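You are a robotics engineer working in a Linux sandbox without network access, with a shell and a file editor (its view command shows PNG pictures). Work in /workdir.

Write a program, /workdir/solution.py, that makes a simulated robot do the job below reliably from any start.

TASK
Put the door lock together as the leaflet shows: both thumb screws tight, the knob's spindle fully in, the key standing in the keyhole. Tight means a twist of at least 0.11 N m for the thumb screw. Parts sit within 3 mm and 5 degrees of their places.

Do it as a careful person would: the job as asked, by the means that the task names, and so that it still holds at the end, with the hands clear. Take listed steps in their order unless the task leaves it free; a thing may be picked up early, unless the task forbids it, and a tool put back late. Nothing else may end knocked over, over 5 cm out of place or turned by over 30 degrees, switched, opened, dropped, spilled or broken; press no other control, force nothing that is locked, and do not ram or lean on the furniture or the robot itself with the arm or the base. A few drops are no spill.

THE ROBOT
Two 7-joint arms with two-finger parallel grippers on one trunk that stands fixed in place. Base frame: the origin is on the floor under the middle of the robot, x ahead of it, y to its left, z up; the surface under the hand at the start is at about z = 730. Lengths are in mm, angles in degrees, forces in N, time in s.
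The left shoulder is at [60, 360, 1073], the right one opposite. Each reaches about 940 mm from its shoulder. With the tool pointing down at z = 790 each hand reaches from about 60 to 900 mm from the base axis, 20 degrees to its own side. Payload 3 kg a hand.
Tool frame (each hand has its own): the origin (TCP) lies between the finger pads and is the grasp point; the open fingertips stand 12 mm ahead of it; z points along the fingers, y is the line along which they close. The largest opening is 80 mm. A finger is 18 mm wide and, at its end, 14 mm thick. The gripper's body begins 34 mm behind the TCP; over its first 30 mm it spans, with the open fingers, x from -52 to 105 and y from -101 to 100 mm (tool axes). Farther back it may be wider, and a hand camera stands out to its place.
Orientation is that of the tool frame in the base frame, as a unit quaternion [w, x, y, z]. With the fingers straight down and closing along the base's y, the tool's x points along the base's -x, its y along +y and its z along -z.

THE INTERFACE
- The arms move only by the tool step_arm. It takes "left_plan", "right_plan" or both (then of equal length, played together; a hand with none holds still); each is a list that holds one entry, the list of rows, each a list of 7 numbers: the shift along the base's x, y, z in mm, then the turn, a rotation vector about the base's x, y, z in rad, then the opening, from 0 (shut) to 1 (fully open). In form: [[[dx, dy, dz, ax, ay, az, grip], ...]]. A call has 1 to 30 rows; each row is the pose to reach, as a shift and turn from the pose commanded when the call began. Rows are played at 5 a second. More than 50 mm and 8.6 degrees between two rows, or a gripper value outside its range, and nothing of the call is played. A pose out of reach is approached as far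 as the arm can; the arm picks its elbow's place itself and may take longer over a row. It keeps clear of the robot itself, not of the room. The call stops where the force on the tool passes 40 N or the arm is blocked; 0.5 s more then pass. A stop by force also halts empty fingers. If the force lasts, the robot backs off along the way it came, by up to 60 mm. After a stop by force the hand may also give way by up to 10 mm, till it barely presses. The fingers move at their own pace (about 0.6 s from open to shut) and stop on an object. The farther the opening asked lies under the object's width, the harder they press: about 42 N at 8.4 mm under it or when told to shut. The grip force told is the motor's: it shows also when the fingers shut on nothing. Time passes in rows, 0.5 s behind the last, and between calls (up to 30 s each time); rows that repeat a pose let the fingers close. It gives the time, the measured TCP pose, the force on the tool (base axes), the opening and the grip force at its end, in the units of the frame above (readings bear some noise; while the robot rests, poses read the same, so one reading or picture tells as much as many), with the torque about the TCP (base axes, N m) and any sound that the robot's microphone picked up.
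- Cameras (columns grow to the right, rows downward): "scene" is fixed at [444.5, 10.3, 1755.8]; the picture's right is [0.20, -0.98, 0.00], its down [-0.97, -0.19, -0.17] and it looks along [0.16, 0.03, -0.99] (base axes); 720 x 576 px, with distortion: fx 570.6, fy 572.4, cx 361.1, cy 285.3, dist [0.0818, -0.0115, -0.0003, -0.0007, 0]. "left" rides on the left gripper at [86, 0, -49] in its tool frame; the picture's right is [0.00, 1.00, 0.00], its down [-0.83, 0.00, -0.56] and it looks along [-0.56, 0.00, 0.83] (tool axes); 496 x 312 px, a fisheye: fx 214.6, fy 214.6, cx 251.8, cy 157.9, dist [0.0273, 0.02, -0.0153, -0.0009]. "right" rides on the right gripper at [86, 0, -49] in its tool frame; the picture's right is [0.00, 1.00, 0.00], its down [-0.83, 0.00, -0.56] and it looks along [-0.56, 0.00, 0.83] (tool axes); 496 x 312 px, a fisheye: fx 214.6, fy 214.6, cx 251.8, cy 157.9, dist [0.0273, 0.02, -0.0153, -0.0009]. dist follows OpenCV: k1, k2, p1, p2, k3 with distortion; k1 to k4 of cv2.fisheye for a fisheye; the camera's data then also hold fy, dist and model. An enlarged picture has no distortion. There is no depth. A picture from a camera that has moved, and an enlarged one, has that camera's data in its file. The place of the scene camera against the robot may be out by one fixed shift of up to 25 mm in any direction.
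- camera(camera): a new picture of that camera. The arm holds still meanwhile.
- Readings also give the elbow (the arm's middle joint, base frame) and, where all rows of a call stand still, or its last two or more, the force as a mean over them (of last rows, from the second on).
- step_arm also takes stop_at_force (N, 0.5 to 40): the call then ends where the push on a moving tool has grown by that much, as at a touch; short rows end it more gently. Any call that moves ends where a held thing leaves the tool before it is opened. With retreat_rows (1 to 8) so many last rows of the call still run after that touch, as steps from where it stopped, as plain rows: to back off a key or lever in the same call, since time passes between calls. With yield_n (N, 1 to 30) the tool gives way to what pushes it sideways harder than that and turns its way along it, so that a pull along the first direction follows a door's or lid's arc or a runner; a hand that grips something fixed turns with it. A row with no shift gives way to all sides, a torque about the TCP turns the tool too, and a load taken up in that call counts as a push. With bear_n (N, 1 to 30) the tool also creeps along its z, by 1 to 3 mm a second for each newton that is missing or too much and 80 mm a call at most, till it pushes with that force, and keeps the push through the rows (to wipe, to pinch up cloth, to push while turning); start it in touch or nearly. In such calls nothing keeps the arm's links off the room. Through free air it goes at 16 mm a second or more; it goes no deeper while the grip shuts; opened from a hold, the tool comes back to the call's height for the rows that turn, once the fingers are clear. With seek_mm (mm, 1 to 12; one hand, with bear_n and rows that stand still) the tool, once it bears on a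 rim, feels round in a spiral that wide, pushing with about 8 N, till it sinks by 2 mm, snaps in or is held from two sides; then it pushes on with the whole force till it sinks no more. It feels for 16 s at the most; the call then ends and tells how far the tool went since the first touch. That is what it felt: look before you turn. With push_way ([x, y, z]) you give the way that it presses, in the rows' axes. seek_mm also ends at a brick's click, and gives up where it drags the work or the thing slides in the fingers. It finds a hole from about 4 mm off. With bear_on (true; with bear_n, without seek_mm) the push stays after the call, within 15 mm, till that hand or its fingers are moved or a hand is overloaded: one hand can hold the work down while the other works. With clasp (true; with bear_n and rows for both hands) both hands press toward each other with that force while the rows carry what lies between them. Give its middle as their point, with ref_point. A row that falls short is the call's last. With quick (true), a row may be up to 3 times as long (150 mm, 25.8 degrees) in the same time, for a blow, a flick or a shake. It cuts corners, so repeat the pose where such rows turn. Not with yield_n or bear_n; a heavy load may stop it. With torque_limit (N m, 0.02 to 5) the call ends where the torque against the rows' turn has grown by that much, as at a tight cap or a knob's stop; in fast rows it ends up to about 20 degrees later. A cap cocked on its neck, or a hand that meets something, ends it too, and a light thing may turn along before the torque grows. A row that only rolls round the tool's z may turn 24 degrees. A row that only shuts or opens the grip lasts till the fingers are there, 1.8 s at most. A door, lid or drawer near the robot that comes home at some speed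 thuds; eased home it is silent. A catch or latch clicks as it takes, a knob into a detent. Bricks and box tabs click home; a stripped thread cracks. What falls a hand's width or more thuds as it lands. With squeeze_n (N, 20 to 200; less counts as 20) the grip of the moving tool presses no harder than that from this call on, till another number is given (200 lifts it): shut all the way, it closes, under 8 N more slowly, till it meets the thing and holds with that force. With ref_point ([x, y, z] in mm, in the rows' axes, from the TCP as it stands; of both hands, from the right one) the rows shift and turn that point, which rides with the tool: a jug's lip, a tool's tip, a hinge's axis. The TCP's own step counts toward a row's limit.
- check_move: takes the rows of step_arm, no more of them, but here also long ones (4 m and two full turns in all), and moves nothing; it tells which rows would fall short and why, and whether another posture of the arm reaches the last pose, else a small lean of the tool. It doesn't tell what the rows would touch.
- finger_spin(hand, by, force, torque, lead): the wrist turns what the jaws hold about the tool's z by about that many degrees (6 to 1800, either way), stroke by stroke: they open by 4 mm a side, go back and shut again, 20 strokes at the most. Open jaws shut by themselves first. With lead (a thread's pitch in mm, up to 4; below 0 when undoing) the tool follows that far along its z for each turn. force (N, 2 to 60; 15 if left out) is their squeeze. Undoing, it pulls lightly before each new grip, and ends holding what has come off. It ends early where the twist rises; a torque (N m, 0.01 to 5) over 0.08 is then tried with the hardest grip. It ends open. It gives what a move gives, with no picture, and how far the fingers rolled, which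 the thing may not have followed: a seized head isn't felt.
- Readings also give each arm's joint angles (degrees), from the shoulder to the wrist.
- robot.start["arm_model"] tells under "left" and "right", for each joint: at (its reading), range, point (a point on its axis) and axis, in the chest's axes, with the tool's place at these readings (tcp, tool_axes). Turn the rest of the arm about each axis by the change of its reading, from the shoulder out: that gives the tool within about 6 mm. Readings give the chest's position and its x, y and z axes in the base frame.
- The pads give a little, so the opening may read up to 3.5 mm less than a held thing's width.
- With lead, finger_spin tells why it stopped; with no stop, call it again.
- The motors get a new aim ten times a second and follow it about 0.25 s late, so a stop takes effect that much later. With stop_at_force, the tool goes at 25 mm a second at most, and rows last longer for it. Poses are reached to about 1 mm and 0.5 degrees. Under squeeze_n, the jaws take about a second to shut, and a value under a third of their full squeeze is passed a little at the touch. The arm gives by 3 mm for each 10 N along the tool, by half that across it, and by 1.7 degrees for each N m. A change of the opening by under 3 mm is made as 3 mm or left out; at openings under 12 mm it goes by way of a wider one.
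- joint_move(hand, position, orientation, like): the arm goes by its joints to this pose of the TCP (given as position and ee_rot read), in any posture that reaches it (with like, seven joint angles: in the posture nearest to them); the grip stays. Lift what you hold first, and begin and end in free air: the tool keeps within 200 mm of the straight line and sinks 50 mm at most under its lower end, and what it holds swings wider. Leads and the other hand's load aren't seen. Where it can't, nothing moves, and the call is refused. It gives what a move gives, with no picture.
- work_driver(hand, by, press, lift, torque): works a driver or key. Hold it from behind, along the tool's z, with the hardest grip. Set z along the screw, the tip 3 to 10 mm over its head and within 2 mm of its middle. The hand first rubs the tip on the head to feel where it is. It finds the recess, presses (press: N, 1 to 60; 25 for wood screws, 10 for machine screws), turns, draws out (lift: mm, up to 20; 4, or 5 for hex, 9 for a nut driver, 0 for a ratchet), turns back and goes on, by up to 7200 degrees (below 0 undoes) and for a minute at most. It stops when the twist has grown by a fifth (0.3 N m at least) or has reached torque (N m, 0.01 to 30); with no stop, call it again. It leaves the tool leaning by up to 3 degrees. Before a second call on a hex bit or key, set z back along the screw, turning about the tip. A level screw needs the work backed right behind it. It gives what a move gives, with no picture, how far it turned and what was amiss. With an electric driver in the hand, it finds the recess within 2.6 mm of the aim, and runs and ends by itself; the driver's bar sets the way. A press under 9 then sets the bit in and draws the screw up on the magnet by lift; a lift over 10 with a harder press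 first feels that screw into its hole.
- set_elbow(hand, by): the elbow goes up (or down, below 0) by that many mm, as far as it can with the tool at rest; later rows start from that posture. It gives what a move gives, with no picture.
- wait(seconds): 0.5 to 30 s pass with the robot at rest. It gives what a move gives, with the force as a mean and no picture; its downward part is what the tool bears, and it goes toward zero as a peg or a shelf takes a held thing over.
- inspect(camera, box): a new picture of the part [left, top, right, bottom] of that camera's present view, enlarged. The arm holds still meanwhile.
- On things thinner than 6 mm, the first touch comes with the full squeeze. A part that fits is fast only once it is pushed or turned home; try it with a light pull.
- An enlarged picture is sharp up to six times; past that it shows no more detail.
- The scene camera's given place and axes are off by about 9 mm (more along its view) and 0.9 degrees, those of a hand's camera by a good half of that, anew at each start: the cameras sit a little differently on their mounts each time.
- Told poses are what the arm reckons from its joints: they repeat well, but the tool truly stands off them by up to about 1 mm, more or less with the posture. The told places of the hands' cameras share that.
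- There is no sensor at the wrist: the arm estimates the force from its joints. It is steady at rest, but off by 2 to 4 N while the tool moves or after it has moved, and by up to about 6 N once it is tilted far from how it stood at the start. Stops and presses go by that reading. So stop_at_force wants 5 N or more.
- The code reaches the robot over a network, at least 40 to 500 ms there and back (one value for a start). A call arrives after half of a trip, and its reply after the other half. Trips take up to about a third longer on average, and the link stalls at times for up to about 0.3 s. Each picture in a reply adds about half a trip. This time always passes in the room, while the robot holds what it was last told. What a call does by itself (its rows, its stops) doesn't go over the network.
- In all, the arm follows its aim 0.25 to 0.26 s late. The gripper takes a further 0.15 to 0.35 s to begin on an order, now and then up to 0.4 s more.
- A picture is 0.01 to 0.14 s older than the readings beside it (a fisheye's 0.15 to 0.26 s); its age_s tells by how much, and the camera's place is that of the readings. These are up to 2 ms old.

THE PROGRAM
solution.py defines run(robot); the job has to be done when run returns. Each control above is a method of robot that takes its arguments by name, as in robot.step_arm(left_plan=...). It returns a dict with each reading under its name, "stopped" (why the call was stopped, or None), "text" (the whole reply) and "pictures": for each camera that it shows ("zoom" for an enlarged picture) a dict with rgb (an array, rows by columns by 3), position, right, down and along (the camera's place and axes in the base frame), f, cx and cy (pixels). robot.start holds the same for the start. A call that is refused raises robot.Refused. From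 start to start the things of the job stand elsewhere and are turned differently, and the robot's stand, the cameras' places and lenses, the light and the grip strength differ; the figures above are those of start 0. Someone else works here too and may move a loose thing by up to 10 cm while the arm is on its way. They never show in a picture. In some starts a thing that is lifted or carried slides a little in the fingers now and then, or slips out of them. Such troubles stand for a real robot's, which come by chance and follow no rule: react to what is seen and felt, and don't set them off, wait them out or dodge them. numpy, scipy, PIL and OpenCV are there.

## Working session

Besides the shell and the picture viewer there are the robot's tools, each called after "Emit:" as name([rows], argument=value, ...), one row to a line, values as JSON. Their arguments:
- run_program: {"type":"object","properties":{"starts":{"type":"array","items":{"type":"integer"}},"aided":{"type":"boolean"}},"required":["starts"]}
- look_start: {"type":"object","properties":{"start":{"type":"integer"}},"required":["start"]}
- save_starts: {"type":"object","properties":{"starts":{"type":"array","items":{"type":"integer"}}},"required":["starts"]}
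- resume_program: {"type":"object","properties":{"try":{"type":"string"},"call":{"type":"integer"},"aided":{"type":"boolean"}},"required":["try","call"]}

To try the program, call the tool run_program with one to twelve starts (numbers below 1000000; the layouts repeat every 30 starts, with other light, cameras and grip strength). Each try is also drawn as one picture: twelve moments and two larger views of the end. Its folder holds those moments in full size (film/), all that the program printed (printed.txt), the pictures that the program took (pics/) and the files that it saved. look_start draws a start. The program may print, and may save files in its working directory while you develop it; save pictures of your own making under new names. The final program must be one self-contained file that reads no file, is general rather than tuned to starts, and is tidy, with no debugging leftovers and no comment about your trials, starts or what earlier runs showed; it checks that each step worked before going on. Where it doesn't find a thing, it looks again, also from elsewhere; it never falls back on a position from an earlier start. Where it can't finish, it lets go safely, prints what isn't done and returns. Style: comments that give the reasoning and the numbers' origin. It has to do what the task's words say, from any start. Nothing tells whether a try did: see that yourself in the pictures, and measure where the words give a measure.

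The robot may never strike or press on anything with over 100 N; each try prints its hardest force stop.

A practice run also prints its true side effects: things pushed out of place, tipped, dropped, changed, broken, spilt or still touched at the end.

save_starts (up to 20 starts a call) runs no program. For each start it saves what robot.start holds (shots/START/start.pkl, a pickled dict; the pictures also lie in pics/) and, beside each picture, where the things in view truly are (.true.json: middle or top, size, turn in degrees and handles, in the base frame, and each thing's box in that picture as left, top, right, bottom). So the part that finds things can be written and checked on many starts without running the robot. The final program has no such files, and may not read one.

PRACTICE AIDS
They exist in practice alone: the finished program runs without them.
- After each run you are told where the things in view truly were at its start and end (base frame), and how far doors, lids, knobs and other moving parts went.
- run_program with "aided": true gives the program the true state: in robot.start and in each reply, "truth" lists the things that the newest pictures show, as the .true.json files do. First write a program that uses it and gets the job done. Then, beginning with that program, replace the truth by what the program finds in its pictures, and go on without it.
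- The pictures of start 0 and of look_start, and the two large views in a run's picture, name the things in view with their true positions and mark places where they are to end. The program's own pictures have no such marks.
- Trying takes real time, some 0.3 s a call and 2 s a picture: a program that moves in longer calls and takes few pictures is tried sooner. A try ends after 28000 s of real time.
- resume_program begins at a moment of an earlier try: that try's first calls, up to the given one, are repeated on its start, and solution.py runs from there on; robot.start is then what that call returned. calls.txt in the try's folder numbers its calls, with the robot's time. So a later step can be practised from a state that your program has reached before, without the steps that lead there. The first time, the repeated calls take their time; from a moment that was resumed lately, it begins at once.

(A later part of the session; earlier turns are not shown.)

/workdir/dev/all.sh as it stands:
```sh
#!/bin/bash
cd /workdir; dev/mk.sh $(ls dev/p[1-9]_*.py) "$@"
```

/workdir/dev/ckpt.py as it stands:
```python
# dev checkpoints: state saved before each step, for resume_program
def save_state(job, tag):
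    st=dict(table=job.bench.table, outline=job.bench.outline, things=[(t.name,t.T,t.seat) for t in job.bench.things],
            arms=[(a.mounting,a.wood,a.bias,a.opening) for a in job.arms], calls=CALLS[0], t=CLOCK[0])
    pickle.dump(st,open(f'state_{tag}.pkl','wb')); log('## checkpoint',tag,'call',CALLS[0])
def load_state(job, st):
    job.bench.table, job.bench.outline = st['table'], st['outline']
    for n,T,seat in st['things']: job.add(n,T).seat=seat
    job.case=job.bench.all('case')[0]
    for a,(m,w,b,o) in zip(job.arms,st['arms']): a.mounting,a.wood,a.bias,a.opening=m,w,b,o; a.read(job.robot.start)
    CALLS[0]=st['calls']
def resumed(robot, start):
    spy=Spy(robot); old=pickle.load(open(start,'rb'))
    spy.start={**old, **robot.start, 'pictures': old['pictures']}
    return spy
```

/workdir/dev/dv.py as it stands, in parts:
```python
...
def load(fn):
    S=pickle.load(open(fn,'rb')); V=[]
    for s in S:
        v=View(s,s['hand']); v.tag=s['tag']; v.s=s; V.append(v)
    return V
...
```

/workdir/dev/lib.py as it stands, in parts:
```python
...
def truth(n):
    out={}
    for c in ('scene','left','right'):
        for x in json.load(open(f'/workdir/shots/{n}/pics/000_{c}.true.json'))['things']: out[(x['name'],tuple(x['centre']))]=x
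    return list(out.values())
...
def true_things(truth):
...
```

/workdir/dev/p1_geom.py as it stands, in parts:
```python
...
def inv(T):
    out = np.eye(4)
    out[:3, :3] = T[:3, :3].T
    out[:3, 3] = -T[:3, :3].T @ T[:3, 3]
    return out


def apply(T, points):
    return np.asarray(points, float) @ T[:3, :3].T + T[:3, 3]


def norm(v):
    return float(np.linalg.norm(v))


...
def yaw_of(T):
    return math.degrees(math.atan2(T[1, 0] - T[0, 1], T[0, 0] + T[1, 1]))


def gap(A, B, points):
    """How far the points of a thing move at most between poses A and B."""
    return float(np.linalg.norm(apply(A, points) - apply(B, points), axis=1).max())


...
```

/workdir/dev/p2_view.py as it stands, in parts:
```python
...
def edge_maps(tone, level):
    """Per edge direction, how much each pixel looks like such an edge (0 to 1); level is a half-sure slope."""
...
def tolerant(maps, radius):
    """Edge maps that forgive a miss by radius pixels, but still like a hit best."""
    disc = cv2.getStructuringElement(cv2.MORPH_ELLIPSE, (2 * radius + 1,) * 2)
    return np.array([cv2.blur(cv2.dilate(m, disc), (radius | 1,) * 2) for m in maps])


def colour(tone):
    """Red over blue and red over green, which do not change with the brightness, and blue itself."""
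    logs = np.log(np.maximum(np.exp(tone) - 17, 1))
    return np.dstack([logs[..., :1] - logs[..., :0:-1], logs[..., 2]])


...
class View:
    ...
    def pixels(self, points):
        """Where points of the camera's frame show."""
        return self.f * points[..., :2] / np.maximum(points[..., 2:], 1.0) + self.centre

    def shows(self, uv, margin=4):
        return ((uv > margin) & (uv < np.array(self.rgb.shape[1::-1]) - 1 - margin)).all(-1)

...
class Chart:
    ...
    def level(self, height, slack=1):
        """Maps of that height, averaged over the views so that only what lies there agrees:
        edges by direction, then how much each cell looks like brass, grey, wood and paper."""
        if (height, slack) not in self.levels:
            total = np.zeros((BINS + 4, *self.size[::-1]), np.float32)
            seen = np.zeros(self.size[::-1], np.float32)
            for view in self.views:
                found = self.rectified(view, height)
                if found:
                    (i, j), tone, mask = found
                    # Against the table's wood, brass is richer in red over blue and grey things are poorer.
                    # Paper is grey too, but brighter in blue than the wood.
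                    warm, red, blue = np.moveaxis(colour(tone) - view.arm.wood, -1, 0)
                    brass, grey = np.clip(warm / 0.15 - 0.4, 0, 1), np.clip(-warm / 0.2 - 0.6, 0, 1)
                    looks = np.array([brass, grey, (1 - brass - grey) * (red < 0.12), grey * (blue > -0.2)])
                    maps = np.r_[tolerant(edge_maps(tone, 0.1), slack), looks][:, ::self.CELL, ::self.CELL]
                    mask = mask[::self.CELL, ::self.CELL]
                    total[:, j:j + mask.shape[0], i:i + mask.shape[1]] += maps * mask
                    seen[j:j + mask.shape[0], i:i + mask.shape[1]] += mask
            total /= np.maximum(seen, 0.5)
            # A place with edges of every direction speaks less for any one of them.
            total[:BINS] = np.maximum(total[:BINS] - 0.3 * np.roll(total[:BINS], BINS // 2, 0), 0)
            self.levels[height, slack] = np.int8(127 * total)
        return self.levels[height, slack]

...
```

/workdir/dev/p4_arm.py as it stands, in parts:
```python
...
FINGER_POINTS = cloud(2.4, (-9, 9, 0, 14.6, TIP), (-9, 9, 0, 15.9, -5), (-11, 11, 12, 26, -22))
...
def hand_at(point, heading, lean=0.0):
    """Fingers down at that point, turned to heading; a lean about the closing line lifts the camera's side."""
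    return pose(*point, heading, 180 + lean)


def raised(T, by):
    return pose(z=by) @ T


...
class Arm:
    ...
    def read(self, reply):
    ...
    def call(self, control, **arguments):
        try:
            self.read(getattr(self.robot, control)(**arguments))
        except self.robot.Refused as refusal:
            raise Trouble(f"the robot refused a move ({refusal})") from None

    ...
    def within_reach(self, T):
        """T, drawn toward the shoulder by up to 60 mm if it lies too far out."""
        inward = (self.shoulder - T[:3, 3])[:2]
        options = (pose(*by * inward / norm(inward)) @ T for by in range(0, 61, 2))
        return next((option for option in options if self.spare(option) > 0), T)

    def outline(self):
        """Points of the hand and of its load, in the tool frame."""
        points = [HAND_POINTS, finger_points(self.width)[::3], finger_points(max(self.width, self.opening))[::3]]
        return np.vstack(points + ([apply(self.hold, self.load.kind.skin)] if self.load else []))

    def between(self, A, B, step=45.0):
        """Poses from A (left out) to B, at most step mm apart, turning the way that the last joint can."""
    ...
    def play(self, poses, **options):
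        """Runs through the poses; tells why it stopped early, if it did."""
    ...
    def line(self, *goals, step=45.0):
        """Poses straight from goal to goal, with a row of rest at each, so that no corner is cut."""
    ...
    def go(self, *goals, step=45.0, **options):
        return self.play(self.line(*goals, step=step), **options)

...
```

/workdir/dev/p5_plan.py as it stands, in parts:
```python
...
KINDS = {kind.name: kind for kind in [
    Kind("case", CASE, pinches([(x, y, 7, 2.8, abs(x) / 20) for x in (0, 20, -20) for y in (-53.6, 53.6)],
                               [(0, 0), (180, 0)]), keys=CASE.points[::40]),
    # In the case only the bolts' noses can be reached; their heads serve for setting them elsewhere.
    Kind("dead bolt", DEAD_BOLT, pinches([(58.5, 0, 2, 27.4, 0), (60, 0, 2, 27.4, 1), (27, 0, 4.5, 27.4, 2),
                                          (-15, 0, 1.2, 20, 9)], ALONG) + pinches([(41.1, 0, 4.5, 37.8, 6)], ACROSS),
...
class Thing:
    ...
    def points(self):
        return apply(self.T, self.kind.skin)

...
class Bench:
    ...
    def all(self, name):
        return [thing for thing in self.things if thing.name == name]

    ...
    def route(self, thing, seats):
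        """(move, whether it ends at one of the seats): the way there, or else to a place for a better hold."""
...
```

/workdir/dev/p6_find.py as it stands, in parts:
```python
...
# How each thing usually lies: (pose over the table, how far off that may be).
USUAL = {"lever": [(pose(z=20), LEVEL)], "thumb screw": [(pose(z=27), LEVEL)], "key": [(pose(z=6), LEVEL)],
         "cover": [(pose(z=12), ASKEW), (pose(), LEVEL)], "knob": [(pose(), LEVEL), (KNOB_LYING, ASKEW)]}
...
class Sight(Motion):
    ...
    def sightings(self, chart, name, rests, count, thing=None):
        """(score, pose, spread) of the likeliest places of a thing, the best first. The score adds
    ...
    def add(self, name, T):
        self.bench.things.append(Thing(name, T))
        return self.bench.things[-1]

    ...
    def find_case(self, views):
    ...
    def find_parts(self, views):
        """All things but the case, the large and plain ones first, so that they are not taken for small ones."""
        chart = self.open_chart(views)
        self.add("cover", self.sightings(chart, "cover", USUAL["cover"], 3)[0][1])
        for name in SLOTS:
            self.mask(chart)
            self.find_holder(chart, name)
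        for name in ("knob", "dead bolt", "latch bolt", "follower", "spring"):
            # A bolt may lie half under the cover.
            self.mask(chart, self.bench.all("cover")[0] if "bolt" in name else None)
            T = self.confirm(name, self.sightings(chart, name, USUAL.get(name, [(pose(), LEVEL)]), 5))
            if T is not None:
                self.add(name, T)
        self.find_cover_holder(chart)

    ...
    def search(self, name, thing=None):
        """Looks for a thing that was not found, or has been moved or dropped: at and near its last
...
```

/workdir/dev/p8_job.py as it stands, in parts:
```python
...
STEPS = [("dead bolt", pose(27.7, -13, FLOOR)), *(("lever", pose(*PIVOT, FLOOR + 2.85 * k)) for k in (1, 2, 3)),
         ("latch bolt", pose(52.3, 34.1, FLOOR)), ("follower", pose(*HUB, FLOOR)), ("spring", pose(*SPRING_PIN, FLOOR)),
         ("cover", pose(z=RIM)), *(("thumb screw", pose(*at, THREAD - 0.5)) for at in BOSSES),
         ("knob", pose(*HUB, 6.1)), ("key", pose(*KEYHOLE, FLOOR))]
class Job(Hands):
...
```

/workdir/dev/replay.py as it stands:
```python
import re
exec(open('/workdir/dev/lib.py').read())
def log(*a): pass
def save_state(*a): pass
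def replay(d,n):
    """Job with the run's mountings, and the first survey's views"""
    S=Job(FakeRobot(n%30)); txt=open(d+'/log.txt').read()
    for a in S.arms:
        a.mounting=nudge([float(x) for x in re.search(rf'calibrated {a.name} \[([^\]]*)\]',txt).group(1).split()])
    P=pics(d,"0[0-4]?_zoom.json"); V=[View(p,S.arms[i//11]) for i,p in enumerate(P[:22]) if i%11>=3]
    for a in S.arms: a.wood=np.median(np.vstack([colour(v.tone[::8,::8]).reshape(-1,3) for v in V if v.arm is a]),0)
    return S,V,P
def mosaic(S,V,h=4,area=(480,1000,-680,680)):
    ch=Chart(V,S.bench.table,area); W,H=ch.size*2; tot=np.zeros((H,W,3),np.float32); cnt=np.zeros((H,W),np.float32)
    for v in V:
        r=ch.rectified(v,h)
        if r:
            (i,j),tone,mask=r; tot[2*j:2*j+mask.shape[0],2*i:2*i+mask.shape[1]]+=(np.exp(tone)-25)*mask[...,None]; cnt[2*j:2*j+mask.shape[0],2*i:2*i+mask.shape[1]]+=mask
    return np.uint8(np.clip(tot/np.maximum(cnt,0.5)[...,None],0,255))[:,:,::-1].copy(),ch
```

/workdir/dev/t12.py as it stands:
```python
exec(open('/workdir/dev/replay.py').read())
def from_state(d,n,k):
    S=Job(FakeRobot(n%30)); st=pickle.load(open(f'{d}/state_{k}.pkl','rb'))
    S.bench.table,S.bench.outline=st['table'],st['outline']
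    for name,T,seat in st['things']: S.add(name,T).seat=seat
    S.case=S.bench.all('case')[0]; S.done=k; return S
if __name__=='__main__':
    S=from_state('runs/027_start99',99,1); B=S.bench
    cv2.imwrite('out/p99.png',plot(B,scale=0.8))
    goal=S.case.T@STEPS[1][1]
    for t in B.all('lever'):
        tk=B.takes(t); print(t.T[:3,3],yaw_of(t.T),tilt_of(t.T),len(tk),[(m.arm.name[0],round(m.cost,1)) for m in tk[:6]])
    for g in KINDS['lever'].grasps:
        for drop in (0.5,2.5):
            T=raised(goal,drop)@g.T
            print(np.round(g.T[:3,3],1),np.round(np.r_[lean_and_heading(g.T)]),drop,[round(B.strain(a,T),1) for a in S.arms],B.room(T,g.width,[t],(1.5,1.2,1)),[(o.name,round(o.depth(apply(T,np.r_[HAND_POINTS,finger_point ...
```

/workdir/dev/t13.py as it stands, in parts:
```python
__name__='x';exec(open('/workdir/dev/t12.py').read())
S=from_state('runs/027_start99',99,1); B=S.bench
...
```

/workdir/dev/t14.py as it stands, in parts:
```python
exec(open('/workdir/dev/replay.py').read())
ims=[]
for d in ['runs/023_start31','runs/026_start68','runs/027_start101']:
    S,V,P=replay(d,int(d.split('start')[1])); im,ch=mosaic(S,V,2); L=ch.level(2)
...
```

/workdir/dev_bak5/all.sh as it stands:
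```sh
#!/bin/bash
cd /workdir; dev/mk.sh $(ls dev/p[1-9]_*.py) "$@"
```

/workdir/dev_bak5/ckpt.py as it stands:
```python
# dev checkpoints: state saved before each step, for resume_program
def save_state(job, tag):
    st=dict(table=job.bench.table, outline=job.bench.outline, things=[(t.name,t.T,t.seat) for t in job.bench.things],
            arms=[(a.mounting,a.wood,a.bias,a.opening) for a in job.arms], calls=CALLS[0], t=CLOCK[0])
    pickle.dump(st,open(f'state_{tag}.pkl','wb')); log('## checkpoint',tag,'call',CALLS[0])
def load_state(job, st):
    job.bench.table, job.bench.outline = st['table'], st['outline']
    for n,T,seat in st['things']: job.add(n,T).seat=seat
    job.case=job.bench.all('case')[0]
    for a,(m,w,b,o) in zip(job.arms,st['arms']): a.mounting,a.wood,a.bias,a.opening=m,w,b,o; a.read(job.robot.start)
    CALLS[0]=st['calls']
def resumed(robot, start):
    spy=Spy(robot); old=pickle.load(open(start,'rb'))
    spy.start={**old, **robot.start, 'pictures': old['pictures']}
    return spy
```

View /workdir/out/wood.png

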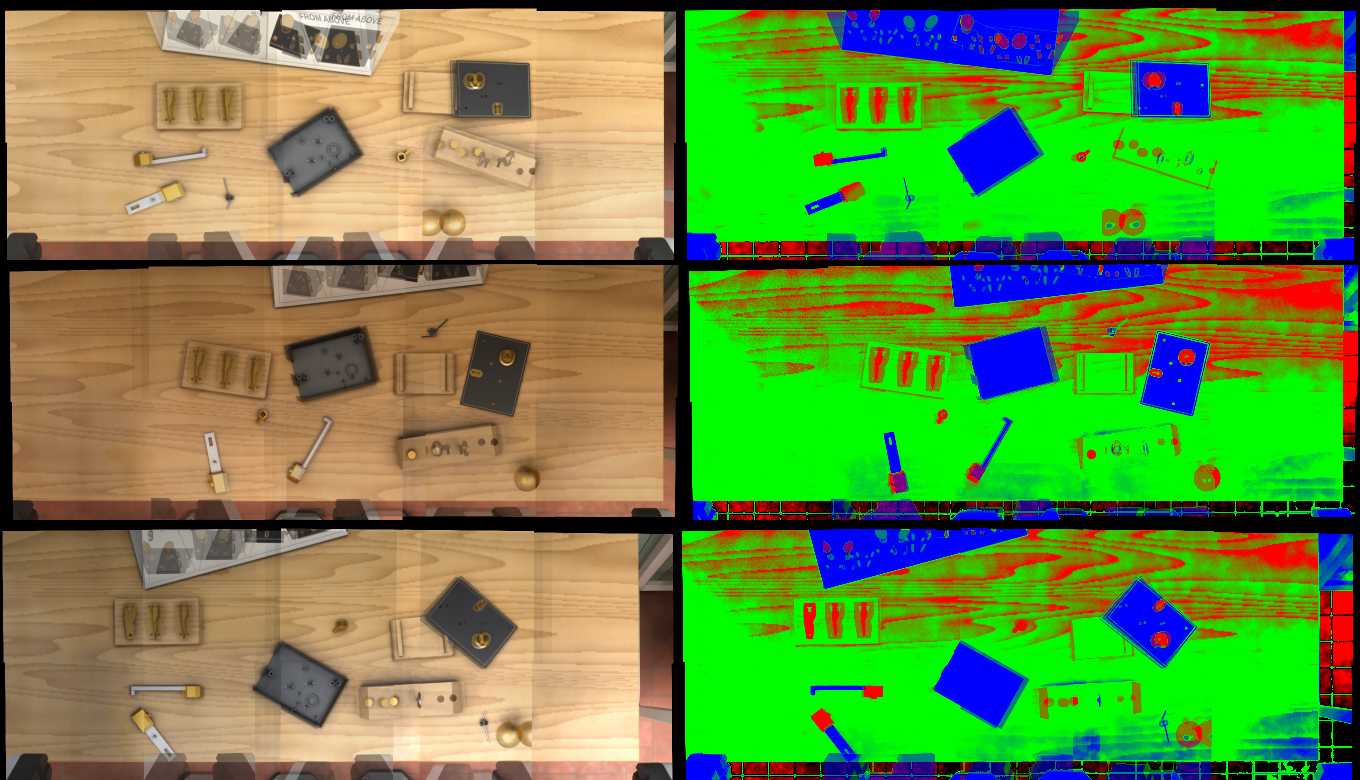

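```bash
cd /workdir && cat > dev/t15.py <<'E'
__name__='x';exec(open('/workdir/dev/t12.py').read())
ims=[]
for d in ['runs/024_start32','runs/024_start35','runs/027_start101','runs/027_start106','runs/027_start114','runs/027_start100']:
    n=int(d.split('start')[1]); S,V,P=replay(d,n); TT=true_things(truth(n%30))
    im=np.full((400,520,3),255,np.uint8); px=lambda c:np.int32(np.c_[np.clip(300+c[:,0]*250,0,519),np.clip(200-c[:,1]*400,0,399)])
    cv2.line(im,(300,0),(300,399),(200,200,200)); cv2.line(im,(0,200),(519,200),(200,200,200)); rng=np.random.default_rng(0)
    def put(P,col):
        for v in V:
            uv=v.pixels(apply(inv(v.camera),P)); uv=np.int32(uv[v.shows(uv)])
            if len(uv):
                c=colour(v.tone)[uv[:,1],uv[:,0]]-v.arm.wood; q=px(c); im[q[:,1],q[:,0]]=col
    P=np.c_[rng.uniform(590,900,6000),rng.uniform(-530,600,6000),np.full(6000,730)]
    P=P[cdist(P[:,:2],np.vstack([t.points[:,:2] for t in TT])).min(1)>45]; put(P,(0,160,0))
    put(np.c_[rng.uniform(480,497,600),rng.uniform(-530,600,600),np.full(600,730)],(0,0,0))
    for t in TT:
        if t.name=='lever': put(apply(t.T,np.c_[rng.uniform(10,38,150),rng.uniform(-3,3,150),np.full(150,2.8)]),(0,0,255))
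        if t.name=='dead bolt': put(apply(t.T,np.c_[rng.uniform(28,55,300),rng.uniform(-9,9,300),np.full(300,14.8)]),(255,0,255)); put(apply(t.T,np.c_[rng.uniform(-28,15,300),rng.uniform(-7,7,300),np.full(300,2.8)]),(255,0,0))
        if t.name=='thumb screw': put(apply(t.T,np.c_[rng.uniform(-4,4,100),rng.uniform(-4,4,100),np.full(100,20)]),(0,200,255))
        if t.name=='case': put(apply(t.T,np.c_[rng.uniform(-50,50,300),rng.uniform(-40,40,300),np.full(300,2.8)]),(255,200,0))
    ims.append(im)
cv2.imwrite('out/hue.png',np.vstack([np.hstack(ims[:3]),np.hstack(ims[3:])]))
E
OMP_NUM_THREADS=1 python3 dev/t15.py
```

```text
(no output)
```

View /workdir/out/hue.png

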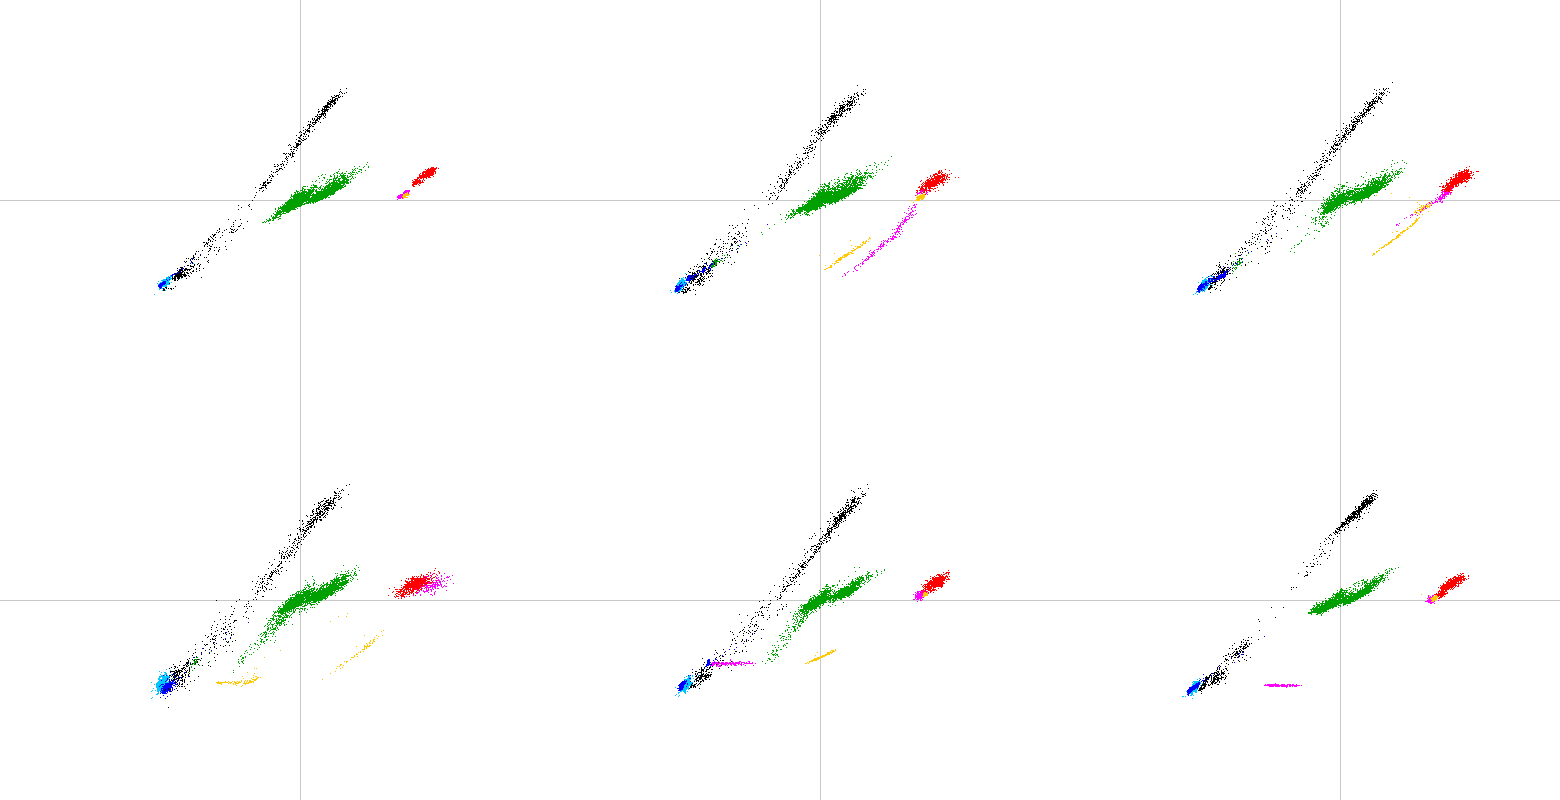

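```bash
cd /workdir && python3 - <<'E'
p='dev/p2_view.py'; s=open(p).read()
a=s.index("                    # Against the table's wood, brass is"); b=s.index("                    maps = np.r_[tolerant(edge_maps(tone, 0.1), slack), looks]")
s=s[:a]+'''                    # With more or less sheen, wood changes a third as much in red over green as in red over blue.
                    # Brass is yellower than that, the floor redder. Paper is grey, and no darker in blue than wood.
                    warm, red, blue = np.moveaxis(colour(tone) - view.arm.wood, -1, 0)
                    grey, yellow = np.clip(-warm / 0.2 - 0.7, 0, 1), warm / 3 - red
                    brass = np.clip(yellow / 0.05 - 0.7, 0, 1) * (1 - grey)
                    looks = np.array([brass, grey, (1 - brass - grey) * (yellow > -0.06), grey * (blue > -0.2)])
'''+s[b:]
open(p,'w').write(s)
E
cat > dev/t16.py <<'E'
# regression of the first finding, on saved surveys
exec(open('/workdir/dev/replay.py').read())
class Sim(Job):
    def confirm(s,name,sightings,thing=None,sides=1):
        tr=[t for t in s.TT if t.name==name]
        k=[i for i,e in enumerate(sightings) if tr and norm((apply(e[1],KINDS[name].shape.middle)-tr[0].middle)[:2])<8]
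        s.notes.append('' if k and k[0]==0 and sightings[0][0]>0.8 else f'{name}: rank {k[:1]} {[round(e[0],2) for e in sightings[:3]]}')
        return sightings[k[0] if k else 0][1]
seen=set(); D=[]
for d in sorted(glob.glob('runs/02[3-9]_*')+glob.glob('runs/03[0-9]_*')):
    n=int(d.split('start')[1])
    if n not in seen and os.path.exists(d+'/log.txt') and 'calibrated left' in open(d+'/log.txt').read(): seen.add(n); D.append((d,n))
for d,n in D[int(sys.argv[1])::int(sys.argv[2])]:
    S,V,P=replay(d,n); S.__class__=Sim; S.TT=true_things(truth(n%30)); S.notes=[]
    S.case=S.add('case',S.find_case(V)[0]); S.find_parts(V)
    for t in S.TT:
        if t.name=='leaflet': continue
        c=S.bench.all(t.name); e=min(norm((x.middle-t.middle)[:2]) for x in c) if c else 999
        if e>6: S.notes.append(f'{t.name} off {e:.0f}')
    lf=S.bench.all('leaflet')[0].T; o=S.bench.outline[:,0]
    print(n,'leaflet',lf[:2,3].round(),round(yaw_of(lf)),'fill',round(cv2.contourArea(o)/np.prod(np.ptp(o,axis=0)),2),o.min(0),o.max(0),[x for x in S.notes if x],flush=True)
E
export OMP_NUM_THREADS=1; (timeout 570 python3 dev/t16.py 0 2 > out/a.txt 2>&1 & timeout 570 python3 dev/t16.py 1 2 > out/b.txt 2>&1; wait); cat out/a.txt out/b.txt | awk '{print $1%30, $0}' | sort -n | cut -c1-230
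```

```text
1 31 leaflet [877. 150.] -7 fill 0.99 [ 518. -652.] [982. 668.] []
1 61 leaflet [878. 158.] -7 fill 0.98 [ 516. -650.] [988. 670.] []
2 32 leaflet [922.  68.] 2 fill 0.98 [ 516. -652.] [998. 678.] ['cover holder off 20']
2 62 leaflet [924.  72.] 1 fill 0.99 [ 518. -650.] [986. 678.] ['cover holder off 19']
3 33 leaflet [941.  67.] -19 fill 0.99 [ 516. -650.] [992. 678.] []
3 63 leaflet [943.  65.] -19 fill 0.99 [ 518. -648.] [980. 670.] []
4 34 leaflet [964. 102.] 0 fill 0.99 [ 566. -680.] [988. 672.] []
5 35 leaflet [891.  80.] -1 fill 1.0 [ 518. -670.] [984. 646.] []
5 65 leaflet [891.  80.] -1 fill 0.99 [ 518. -670.] [982. 646.] []
6 36 leaflet [950. 117.] -13 fill 0.98 [ 518. -662.] [986. 670.] []
7 37 leaflet [918.  16.] 8 fill 0.96 [ 518. -652.] [980. 660.] []
7 67 leaflet [918.  16.] 8 fill 0.99 [ 518. -650.] [992. 678.] []
8 38 leaflet [930. -83.] 7 fill 0.98 [ 514. -652.] [988. 672.] []
8 68 leaflet [932. -81.] 6 fill 0.98 [ 518. -666.] [990. 660.] []
9 39 leaflet [1001.  102.] 8 fill 0.98 [ 568. -598.] [992. 666.] []
9 69 leaflet [995. 116.] 7 fill 0.98 [ 566. -600.] [998. 672.] []
9 99 leaflet [1000.  108.] 8 fill 1.0 [ 566. -600.] [994. 670.] []
10 100 leaflet [954.  36.] 1 fill 0.99 [ 566. -666.] [984. 672.] []
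10 40 leaflet [956.  40.] 0 fill 1.0 [ 566. -664.] [980. 666.] []
10 70 leaflet [957.  40.] 1 fill 0.98 [ 568. -680.] [998. 678.] []
11 101 leaflet [920. 181.] 15 fill 0.98 [ 516. -602.] [980. 674.] []
11 41 leaflet [921. 187.] 15 fill 1.0 [ 518. -600.] [982. 678.] []
12 72 leaflet [863. -26.] 3 fill 0.98 [ 516. -672.] [990. 670.] []
14 74 leaflet [923. -99.] -5 fill 0.99 [ 518. -680.] [990. 646.] []
15 105 leaflet [887. 229.] 4 fill 0.98 [ 514. -602.] [990. 666.] []
15 45 leaflet [891. 227.] 4 fill 0.99 [ 518. -600.] [998. 678.] []
16 106 leaflet [950. 205.] -21 fill 0.98 [ 518. -600.] [992. 678.] ['cover holder off 38']
16 46 leaflet [946. 199.] -20 fill 0.98 [ 516. -612.] [998. 668.] ['cover holder off 61']
17 77 leaflet [929. -24.] 0 fill 0.99 [ 516. -664.] [986. 678.] []
19 109 leaflet [954. 217.] -5 fill 0.99 [ 566. -548.] [998. 678.] []
19 49 leaflet [958. 213.] -4 fill 0.99 [ 568. -550.] [990. 674.] ['latch bolt: rank [0] [np.float64(0.8), np.float64(0.64), np.float64(0.59)]']
24 114 leaflet [920.  54.] 8 fill 0.99 [ 516. -652.] [982. 664.] []
27 117 leaflet [994. 138.] -9 fill 0.99 [ 566. -646.] [988. 668.] []
```

```bash
cd /workdir && cat > dev/e14.py <<'E'

def run(robot):
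    job = Job(resumed(robot, '/workdir/shots/15/start.pkl'))
    load_state(job, pickle.load(open('/workdir/runs/027_start105/state_1.pkl','rb')))
    for a in job.arms: a.wood=np.r_[a.wood,4.5][:3]
    arm=job.arms[0]; J=lambda: np.round(arm.reply['left_joint angles']).tolist()
    print('start',J(),arm.reply['left_elbow'])
    goals=[job.case.T@STEPS[1][1]]
    move,thing=min(((job.bench.route(t,goals)[0],t) for t in job.bench.all('lever')),key=lambda r:r[0].cost)
    goal=arm.within_reach(raised(thing.T@move.grasp.T,113)); up=raised(arm.T,goal[2,3]-arm.T[2,3])
    arm.opening=50; arm.go(up); print('up',J())
    way=arm.between(arm.T,goal)
    for k in range(0,len(way),4):
        arm.play(way[k:k+4]); print(k,J(),arm.reply['left_elbow'])
    low=raised(goal,-85)
    r=job.robot.check_move(left_plan=[[[0,0,-85,0,0,0,0.6]]]); print(r['text'][:700]); print([k for k in r])
    park=hand_at((470,480,1060),-60)
    arm.go(raised(arm.T,80),park); print('park',J())
    x,y,z,w=Rotation.from_matrix(park[:3,:3]).as_quat()
    t=arm.reply['t']; arm.call('joint_move',hand='left',position=[470,480,1060],orientation=[w,x,y,z],like=[0,-10,0,130,0,55,-70]); print('jm',J(),arm.reply['t']-t,arm.reply['text'][-300:])
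    way=arm.between(arm.T,goal)
    for k in range(0,len(way),4):
        arm.play(way[k:k+4]); print(k,J(),arm.reply['left_elbow'])
    print(arm.go(low),J(),gap(arm.T,low,FINGER_POINTS))
E
dev/all.sh dev/hooks.py dev/ckpt.py dev/e14.py
```

```text
(no output)
```

Emit:
resume_program(try="027_start105", call=256)

```text
start 105: the program ran to its end; ended at 478 s after 15 calls; force stops 0; side effects: none; picture: runs/028_start105/film.png
truly, at the start (base frame, mm): lock case middle [784.0, 48.0, 742.0], turned -82.0 degrees; dead bolt middle [624.0, 63.0, 737.0], turned 41.0 degrees; latch bolt middle [777.0, 196.0, 737.0], turned 9.0 degrees; square-holed follower middle [653.0, 481.0, 739.0], turned 84.0 degrees; latch spring middle [603.0, 218.0, 737.0], turned -148.0 degrees; lock lever middle [792.0, 396.0, 751.0], turned 1.0 degrees; lock lever middle [792.0, 341.0, 751.0], turned 1.0 degrees; lock lever middle [793.0, 286.0, 751.0], turned 1.0 degrees; lock cover middle [787.0, -197.0, 755.0], turned 104.0 degrees; door knob middle [652.0, -317.0, 745.0], turned 127.0 degrees; iron key middle [613.0, -174.0, 774.0], turned -97.0 degrees; thumb screw middle [623.0, -85.0, 767.0], turned -97.0 degrees; thumb screw middle [618.0, -130.0, 767.0], turned -97.0 degrees; screw holder middle [614.0, -160.0, 748.0], turned -97.0 degrees; cover holder middle [788.0, -155.0, 739.0], turned -108.0 degrees; lever holder middle [796.0, 341.0, 740.0], turned -89.0 degrees
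truly, at the end (base frame, mm): lock case middle [660.0, 60.0, 742.0], turned 120.0 degrees; dead bolt middle [659.0, 92.0, 740.0], turned 120.0 degrees; latch bolt middle [777.0, 196.0, 737.0], turned 9.0 degrees; square-holed follower middle [653.0, 481.0, 739.0], turned 84.0 degrees; latch spring middle [603.0, 218.0, 737.0], turned -148.0 degrees; lock lever middle [792.0, 396.0, 751.0], turned 1.0 degrees; lock lever middle [792.0, 341.0, 751.0], turned 1.0 degrees; lock lever middle [793.0, 286.0, 751.0], turned 1.0 degrees; lock cover middle [694.0, -422.0, 737.0], turned 45.0 degrees; door knob middle [652.0, -317.0, 745.0], turned 127.0 degrees; iron key middle [613.0, -174.0, 774.0], turned -97.0 degrees; thumb screw middle [623.0, -85.0, 767.0], turned -97.0 degrees; thumb screw middle [618.0, -130.0, 767.0], turned -97.0 degrees; lever holder middle [796.0, 341.0, 740.0], turned -89.0 degrees; lock leaflet middle [981.0, 237.0, 863.0], turned -86.0 degrees
start [-121.0, -47.0, 142.0, 110.0, 45.0, 39.0, -68.0] [246.0, 150.9, 1242.1]
up [-115.0, -36.0, 133.0, 113.0, 36.0, 47.0, -62.0]
0 [-122.0, -36.0, 136.0, 113.0, 35.0, 40.0, -88.0] [231.0, 193.1, 1294.9]
4 [-132.0, -36.0, 142.0, 112.0, 35.0, 31.0, -119.0] [256.1, 219.0, 1293.0]
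8 [-135.0, -41.0, 139.0, 108.0, 47.0, 28.0, -157.0] [277.9, 219.1, 1271.1]
12 [-143.0, -45.0, 142.0, 102.0, 56.0, 24.0, -192.0] [304.9, 236.9, 1250.0]
16 [-164.0, -43.0, 161.0, 98.0, 38.0, 14.0, -208.0] [330.0, 309.1, 1250.0]
left hand would fall short: row 1 (row 1: joint 1, 7 at its end (1 is at the shoulder); short by 86.0 mm and 1.0 degrees; another posture of the arm reaches the last pose)
['stopped', 'text', 'left hand would fall short', 'pictures']
park [-78.0, -38.0, 56.0, 141.0, 33.0, 66.0, -103.0]
jm [-7.0, -20.0, -8.0, 142.0, -4.0, 58.0, -74.0] 2.8999999999999773 4, -1.3]
right_torque: [0.16, 0.09, -0.03]
right_grip_width: 7.8
right_gripper_force: 0.0
right_joint angles: [39.3, -32.8, -51.1, 140.4, -27.9, 64.3, -54.2]
right_elbow: [2.1, -490.9, 1367.0]
chest position: [-0.1, -0.1, 1073.1]
chest axes: [[1.0, 0.0, 0.0], [0.0, 1.0, 0.0001], [0.0, -0.0001, 1.0]]
0 [-2.0, -10.0, -10.0, 138.0, -1.0, 46.0, -94.0] [84.3, 376.0, 1397.8]
4 [1.0, 2.0, -10.0, 133.0, 4.0, 33.0, -120.0] [153.0, 373.0, 1386.0]
8 [-1.0, 15.0, -5.0, 124.0, 9.0, 22.0, -145.0] [221.0, 371.0, 1356.9]
12 [-5.0, 28.0, 1.0, 113.0, 3.0, 14.0, -165.0] [282.1, 378.1, 1312.1]
16 [-7.0, 41.0, 4.0, 100.0, -6.0, 9.0, -178.0] [328.0, 387.1, 1257.8]
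None [-6.0, 51.0, 3.0, 96.0, -4.0, 2.0, -180.0] 0.6366168289421391
```

```bash
cd /workdir && grep -v '  fit' runs/027_start100/log.txt | sed -n '/found again latch/,/does not go in/p' | cut -c1-330 | head -24;  grep -v '  fit' runs/027_start101/log.txt | grep -B3 -A2 '21.2' | cut -c1-330; grep -h 'stop_at_force' runs/027_*/log.txt | cut -c1-300 | sed 's/.*stopped in//' | cut -c1-150 | head -30
```

```text
[383s c274] found again latch bolt [684.34  97.   736.96] tilt 0 moved 59
[383s c274] == latch bolt left True cost 5.0 grasp [36.   0.  13.5] [ 0. -0.  0.  0.] 28 0
[418s c307]   ! step_arm {'stop_at_force': 7} stopped in row 5 (left hand): the force on the tool changed by as much as was asked
[418s c316] insert True [[-0.3, 0.1, 19.6], [-0.3, 0.7, 19.2]] [-1.   0.8  1.8]
[427s c329]   ! step_arm {'stop_at_force': 7} stopped in row 6 (left hand): the force on the tool changed by as much as was asked
[427s c338] insert True [[-0.1, -0.4, 20.0], [-0.1, -0.6, 19.3]] [-2.   0.   0.5]
[436s c350]   ! step_arm {'stop_at_force': 7} stopped in row 6 (left hand): the force on the tool changed by as much as was asked
[436s c358] insert True [[0.6, -0.5, 20.0], [0.6, 0.1, 19.3]] [-1.2  1.6 -0.1]
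[447s c380] insert False [[-0.7, 0.2, 0.8], [-0.8, -0.6, 1.3]] [-1.1  0.1  1.6]
[458s c393]   ! step_arm {'stop_at_force': 7} stopped in row 6 (left hand): the force on the tool changed by as much as was asked
[458s c401] insert True [[0.2, 1.1, 19.4], [0.2, 1.3, 18.9]] [-1.   2.7  0.3]
[469s c421] insert False [[0.2, 0.4, 2.3], [0.2, 0.5, 1.0]] [-2.8  1.9  1.6]
[474s c422] TROUBLE the latch bolt does not go in
[516s c444] found again latch bolt [654.41 115.07 736.93] tilt 1 moved 1
[516s c444] == latch bolt left True cost 3.5 grasp [36.   0.  13.5] [ 0. -0.  0.  0.] 31.0 0
[547s c484] insert False [[-0.9, 0.2, 0.9], [-0.9, 0.4, 0.5]] [-2.4  1.9 -0.1]
[552s c493] seated [-0.52  0.43  0.38  0.02 -0.21 -0.  ]
[552s c493] ## checkpoint 5 call 493
[552s c493] == follower left False cost 8.8 grasp [ 0.65  2.41 19.89] [-29.   8.   0.  75.] 26.8 0.5
[581s c508] == follower left True cost 2.0 grasp [-0.  -0.  24.3] [ 0. -0.  0. 30.] 26.8 0
[606s c535] insert False [[-0.1, -0.2, 0.7], [-0.2, -0.2, 0.7]] [0.4 1.7 0. ]
[611s c542] seated [0.19 0.06 0.22 0.12 0.07 0.08]
[611s c542] ## checkpoint 6 call 542
[611s c542] == spring right False cost 13.3 grasp [ 2.5   0.   19.89] [ 0. 30.  0.  0.] 21.3 0.5
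[655s c325] ## checkpoint 6 call 325
[655s c325] == spring right True cost 8.4 grasp [-0.   0.  21.5] [ -0.  -0.  -0. -60.] 16.3 4
[698s c349]   ! step_arm {'stop_at_force': 7} stopped in row 5 (right hand): the force on the tool changed by as much as was asked
[698s c354] insert True [[0.3, -0.5, 21.2], [0.3, -0.3, 20.8]] [ 1.9 -0.5  0.9]
[713s c368] insert False [[-0.6, 0.1, 3.4], [-0.6, 0.2, 3.4]] [ 1.8 -0.6 -0.4]
[721s c375] seated [-0.63  0.11 -0.41 -0.09  0.15  0.69]
 row 5 (left hand): the force on the tool changed by as much as was asked
 row 6 (left hand): the force on the tool changed by as much as was asked
 row 6 (left hand): the force on the tool changed by as much as was asked
 row 6 (left hand): the force on the tool changed by as much as was asked
 row 7 (right hand): the force on the tool changed by as much as was asked
 row 7 (right hand): the force on the tool changed by as much as was asked
 row 5 (right hand): the force on the tool changed by as much as was asked
 row 5 (left hand): the force on the tool changed by as much as was asked
 row 7 (left hand): the force on the tool changed by as much as was asked
 row 7 (left hand): the force on the tool changed by as much as was asked
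 row 6 (left hand): the force on the tool changed by as much as was asked
 row 7 (left hand): the force on the tool changed by as much as was asked
 row 6 (left hand): the force on the tool changed by as much as was asked
 row 7 (left hand): the force on the tool changed by as much as was asked
 row 7 (left hand): the force on the tool changed by as much as was asked
 row 5 (left hand): the force on the tool changed by as much as was asked
 row 7 (right hand): the force on the tool changed by as much as was asked
 row 7 (right hand): the force on the tool changed by as much as was asked
```

```bash
cd /workdir && for n in 109 100 106 101 114; do echo "=== $n"; grep 'seated\|== .* True\|\] screw' runs/027_start$n/log.txt | cut -c1-120 | awk '/==/{name=$4" "$5} /seated/{print name, $0} / screw [0-9]/{print $0}' | cut -c1-110 | tail -10; done; grep -n 'fit.*other hand\|fit.*knob' runs/027_start100/log.txt | tail -14 | cut -c1-170
```

```text
=== 109
spring left [602s c507] seated [-0.01 -0.1  -0.04  0.02  0.05  0.54]
cover left [632s c562] seated [-0.52  0.25  0.1   0.1   0.11 -0.19]
thumb screw [659s c603] seated [ 0.13  0.15  0.75  0.01 -0.04  0.02]
[831s c620] screw 14.353872728108854 True [634.03  90.41] -91.0092041775466
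thumb screw [857s c645] seated [-0.03  0.34  0.58 -0.05 -0.15  0.01]
[942s c655] screw 16.324998228643153 False [633.52  90.51] -90.9162603097884
[1002s c667] screw 14.878466236092436 False [632.95  90.62] -89.57899971739509
[1057s c677] screw 14.160779679188067 True [632.16  89.77] -89.17235338258237
knob right [1096s c706] seated [-0.36  0.2  -0.02  0.03 -0.19 -0.01]
key right [1285s c795] seated [-0.49 -0.52 -0.42  0.16 -0.07  0.31]
=== 100
latch bolt [552s c493] seated [-0.52  0.43  0.38  0.02 -0.21 -0.  ]
follower left [611s c542] seated [0.19 0.06 0.22 0.12 0.07 0.08]
spring right [680s c595] seated [ 0.16 -0.31 -0.22  0.05 -0.11  0.72]
cover right [748s c685] seated [ 0.06 -0.28 -0.1  -0.22 -0.23 -0.05]
thumb screw [782s c725] seated [ 0.16 -0.14  0.8  -0.02 -0.08 -0.05]
[947s c737] screw 14.167701090791184 True [683.77   0.02] -120.34214518887096
thumb screw [977s c764] seated [-0.06  0.08  0.84  0.03 -0.03  0.01]
[1156s c783] screw 14.383337058901702 True [683.65  -0.55] -120.53151714486394
knob right [1195s c812] seated [-0.26  0.18  0.53 -0.04 -0.05  0.01]
key right [1231s c842] seated [ 0.07 -0.63 -0.4   0.1   0.02  0.02]
=== 106
latch bolt [461s c337] seated [-0.43  0.34  0.39 -0.22 -0.15 -0.01]
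follower left [506s c374] seated [ 0.37 -0.25  0.11 -0.14  0.1   0.33]
spring left [551s c411] seated [-0.26 -0.11 -0.27  0.03 -0.04  0.28]
cover right [597s c471] seated [ 0.06 -0.08  0.02 -0.15 -0.16 -0.44]
thumb screw [638s c509] seated [ 0.14  0.07  0.69  0.07 -0.01  0.07]
[813s c526] screw 14.238183128541436 True [663.82  54.34] -131.33966316180607
thumb screw [842s c550] seated [-0.23  0.14  0.42  0.05 -0.06  0.05]
[1008s c562] screw 14.345083606712137 True [663.03  53.38] -130.39176521199624
knob right [1060s c595] seated [-0.64  0.49  0.24 -0.03 -0.08  0.04]
key left [1100s c622] seated [-0.29  0.05  0.07 -0.01  0.15  0.4 ]
=== 101
follower left [655s c325] seated [ 0.52 -0.17  0.2   0.13  0.12 -0.1 ]
spring right [721s c375] seated [-0.63  0.11 -0.41 -0.09  0.15  0.69]
cover right [782s c433] seated [ 0.15 -0.28 -0.02 -0.11 -0.13 -0.62]
thumb screw [849s c483] seated [-0.12 -0.37  0.61 -0.02 -0.09 -0.04]
[1026s c494] screw 14.678350489575223 True [647.55  74.05] 120.40044157829222
thumb screw [1066s c521] seated [ 0.06 -0.06  0.68  0.02  0.    0.02]
[1253s c539] screw 14.456080829162147 True [646.19  73.72] 119.47691606137022
knob right [1302s c564] seated [-0.06  0.2   0.46  0.03  0.04  0.08]
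key left [1355s c594] seated [-0.32 -1.64 -1.52  0.44  0.15 -0.38]
key left [1395s c622] seated [-0.28 -0.38 -0.27  0.08  0.13 -0.03]
=== 114
latch bolt [332s c316] seated [ 0.48  0.23  0.39 -0.02 -0.48  0.02]
follower left [368s c351] seated [ 0.46  0.08  0.47  0.02  0.13 -0.16]
spring right [438s c405] seated [-0.09 -0.55 -0.32 -0.01 -0.15  0.82]
cover right [477s c465] seated [-0.03  0.02 -0.41  0.03  0.04 -0.57]
thumb screw [511s c501] seated [ 0.13 -0.16  0.81  0.01 -0.02  0.03]
[686s c512] screw 14.63426567653471 True [685.83  12.43] -120.31134701680202
thumb screw [714s c539] seated [ 0.03  0.15  0.64  0.06 -0.02  0.02]
[891s c558] screw 14.478841073328795 True [684.65  12.41] -119.74168536434905
knob right [928s c585] seated [ 0.23  0.77  1.05 -0.19 -0.01 -0.02]
key right [963s c613] seated [-0.39 -0.53 -0.43  0.09 -0.03  0.37]
116:[90s c53]   fit 114 knob  v16 n303 s0.12 d [ 0.   -0.29  0.2   0.25  0.05 -0.04] sd [0.4  0.25 1.59 1.8  1.63 0.78]
117:[109s c56]   fit 115 knob  v1 n181 s0.76 d [ 1.62  1.16 -0.06 -0.01  0.02  0.03] sd [0.21 0.13 0.37 0.21 0.21 1.28]
606:[1162s c785]   fit 526 knob  v1 n202 s0.71 d [-0.11  0.37 -0.52  0.    0.02 -0.08] sd [0.27 0.16 0.49 0.3  0.3  2.23]
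607:[1164s c787]   fit 527 knob  v2 n477 s0.56 d [ 0.01 -0.21 -0.54 -0.    0.03 -0.06] sd [0.26 0.14 0.34 0.27 0.28 1.35]
608:[1172s c792]   fit 528 knob hand v1 n331 s0.66 d [ 0.27  0.   -0.25 -0.06 -0.13 -0.01] sd [0.27 0.16 0.24 0.42 0.62 1.17]
609:[1172s c792]   fit 529 knob hand v1 n334 s0.74 d [ 1.11  0.03 -1.   -0.05 -0.59 -0.09] sd [0.29 0.17 0.21 0.52 0.68 2.85]
610:[1172s c792]   fit 530 knob hand v1 n336 s0.74 d [ 0.03  0.01 -0.   -0.   -0.12  0.  ] sd [0.23 0.14 0.18 0.41 0.55 1.15]
611:[1182s c795]   fit 531 knob hand v1 n372 s0.85 d [ 0.03 -0.03  0.   -0.05 -0.    0.1 ] sd [0.22 0.13 0.19 0.25 0.4  1.09]
612:[1182s c795]   fit 532 knob hand v1 n371 s0.85 d [ 0.03 -0.05  0.01 -0.08  0.01  0.55] sd [0.27 0.15 0.23 0.28 0.44 2.15]
614:[1185s c799]   fit 534 knob hand v1 n375 s0.84 d [ 0.01 -0.02 -0.   -0.04  0.06  0.08] sd [0.23 0.13 0.2  0.26 0.43 1.11]
615:[1185s c799]   fit 535 knob hand v1 n370 s0.85 d [ 0.02 -0.03 -0.01 -0.02  0.03  0.65] sd [0.27 0.15 0.23 0.28 0.46 2.29]
617:[1190s c803]   fit 537 knob hand v1 n300 s0.84 d [-0.01 -0.    0.02  0.01 -0.05 -0.02] sd [0.23 0.12 0.2  0.4  0.54 1.15]
618:[1190s c803]   fit 538 knob hand v1 n297 s0.84 d [-0.06 -0.01  0.09 -0.02 -0.07 -0.15] sd [0.28 0.15 0.25 0.5  0.59 2.89]
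622:[1195s c812]   fit 541 knob  v1 n311 s0.84 d [ 0.32  0.15  0.53 -0.02  0.06  0.01] sd [0.25 0.22 0.3  0.58 0.44 1.71]
```

```bash
cd /workdir && grep -n 'knob hand' runs/027_start109/log.txt | tail -3 | cut -c1-100; python3 - <<'E'
import cv2,numpy as np,re
ims=[]
for n in (100,109,114):
    L=[l for l in open(f'runs/027_start{n}/log.txt') if 'knob hand' in l]
    for l in (L[1],L[-3]):
        k=int(re.search(r'fit (\d+)',l).group(1)); ims.append(cv2.resize(cv2.imread(f'runs/027_start{n}/fits/{k:03d}.jpg'),(560,560)))
cv2.imwrite('out/kn.png',np.vstack([np.hstack(ims[0::2]),np.hstack(ims[1::2])]))
E
```

```text
503:[1086s c694]   fit 428 knob hand v1 n369 s0.85 d [ 0.16 -0.12 -0.08 -0.12  0.06  0.09] sd [0.3  
505:[1092s c699]   fit 430 knob hand v1 n294 s0.88 d [ 0.06 -0.03 -0.07  0.02  0.21  0.  ] sd [0.23 
506:[1092s c699]   fit 431 knob hand v1 n296 s0.89 d [ 0.1  -0.03 -0.12  0.03  0.29 -0.1 ] sd [0.27 
```

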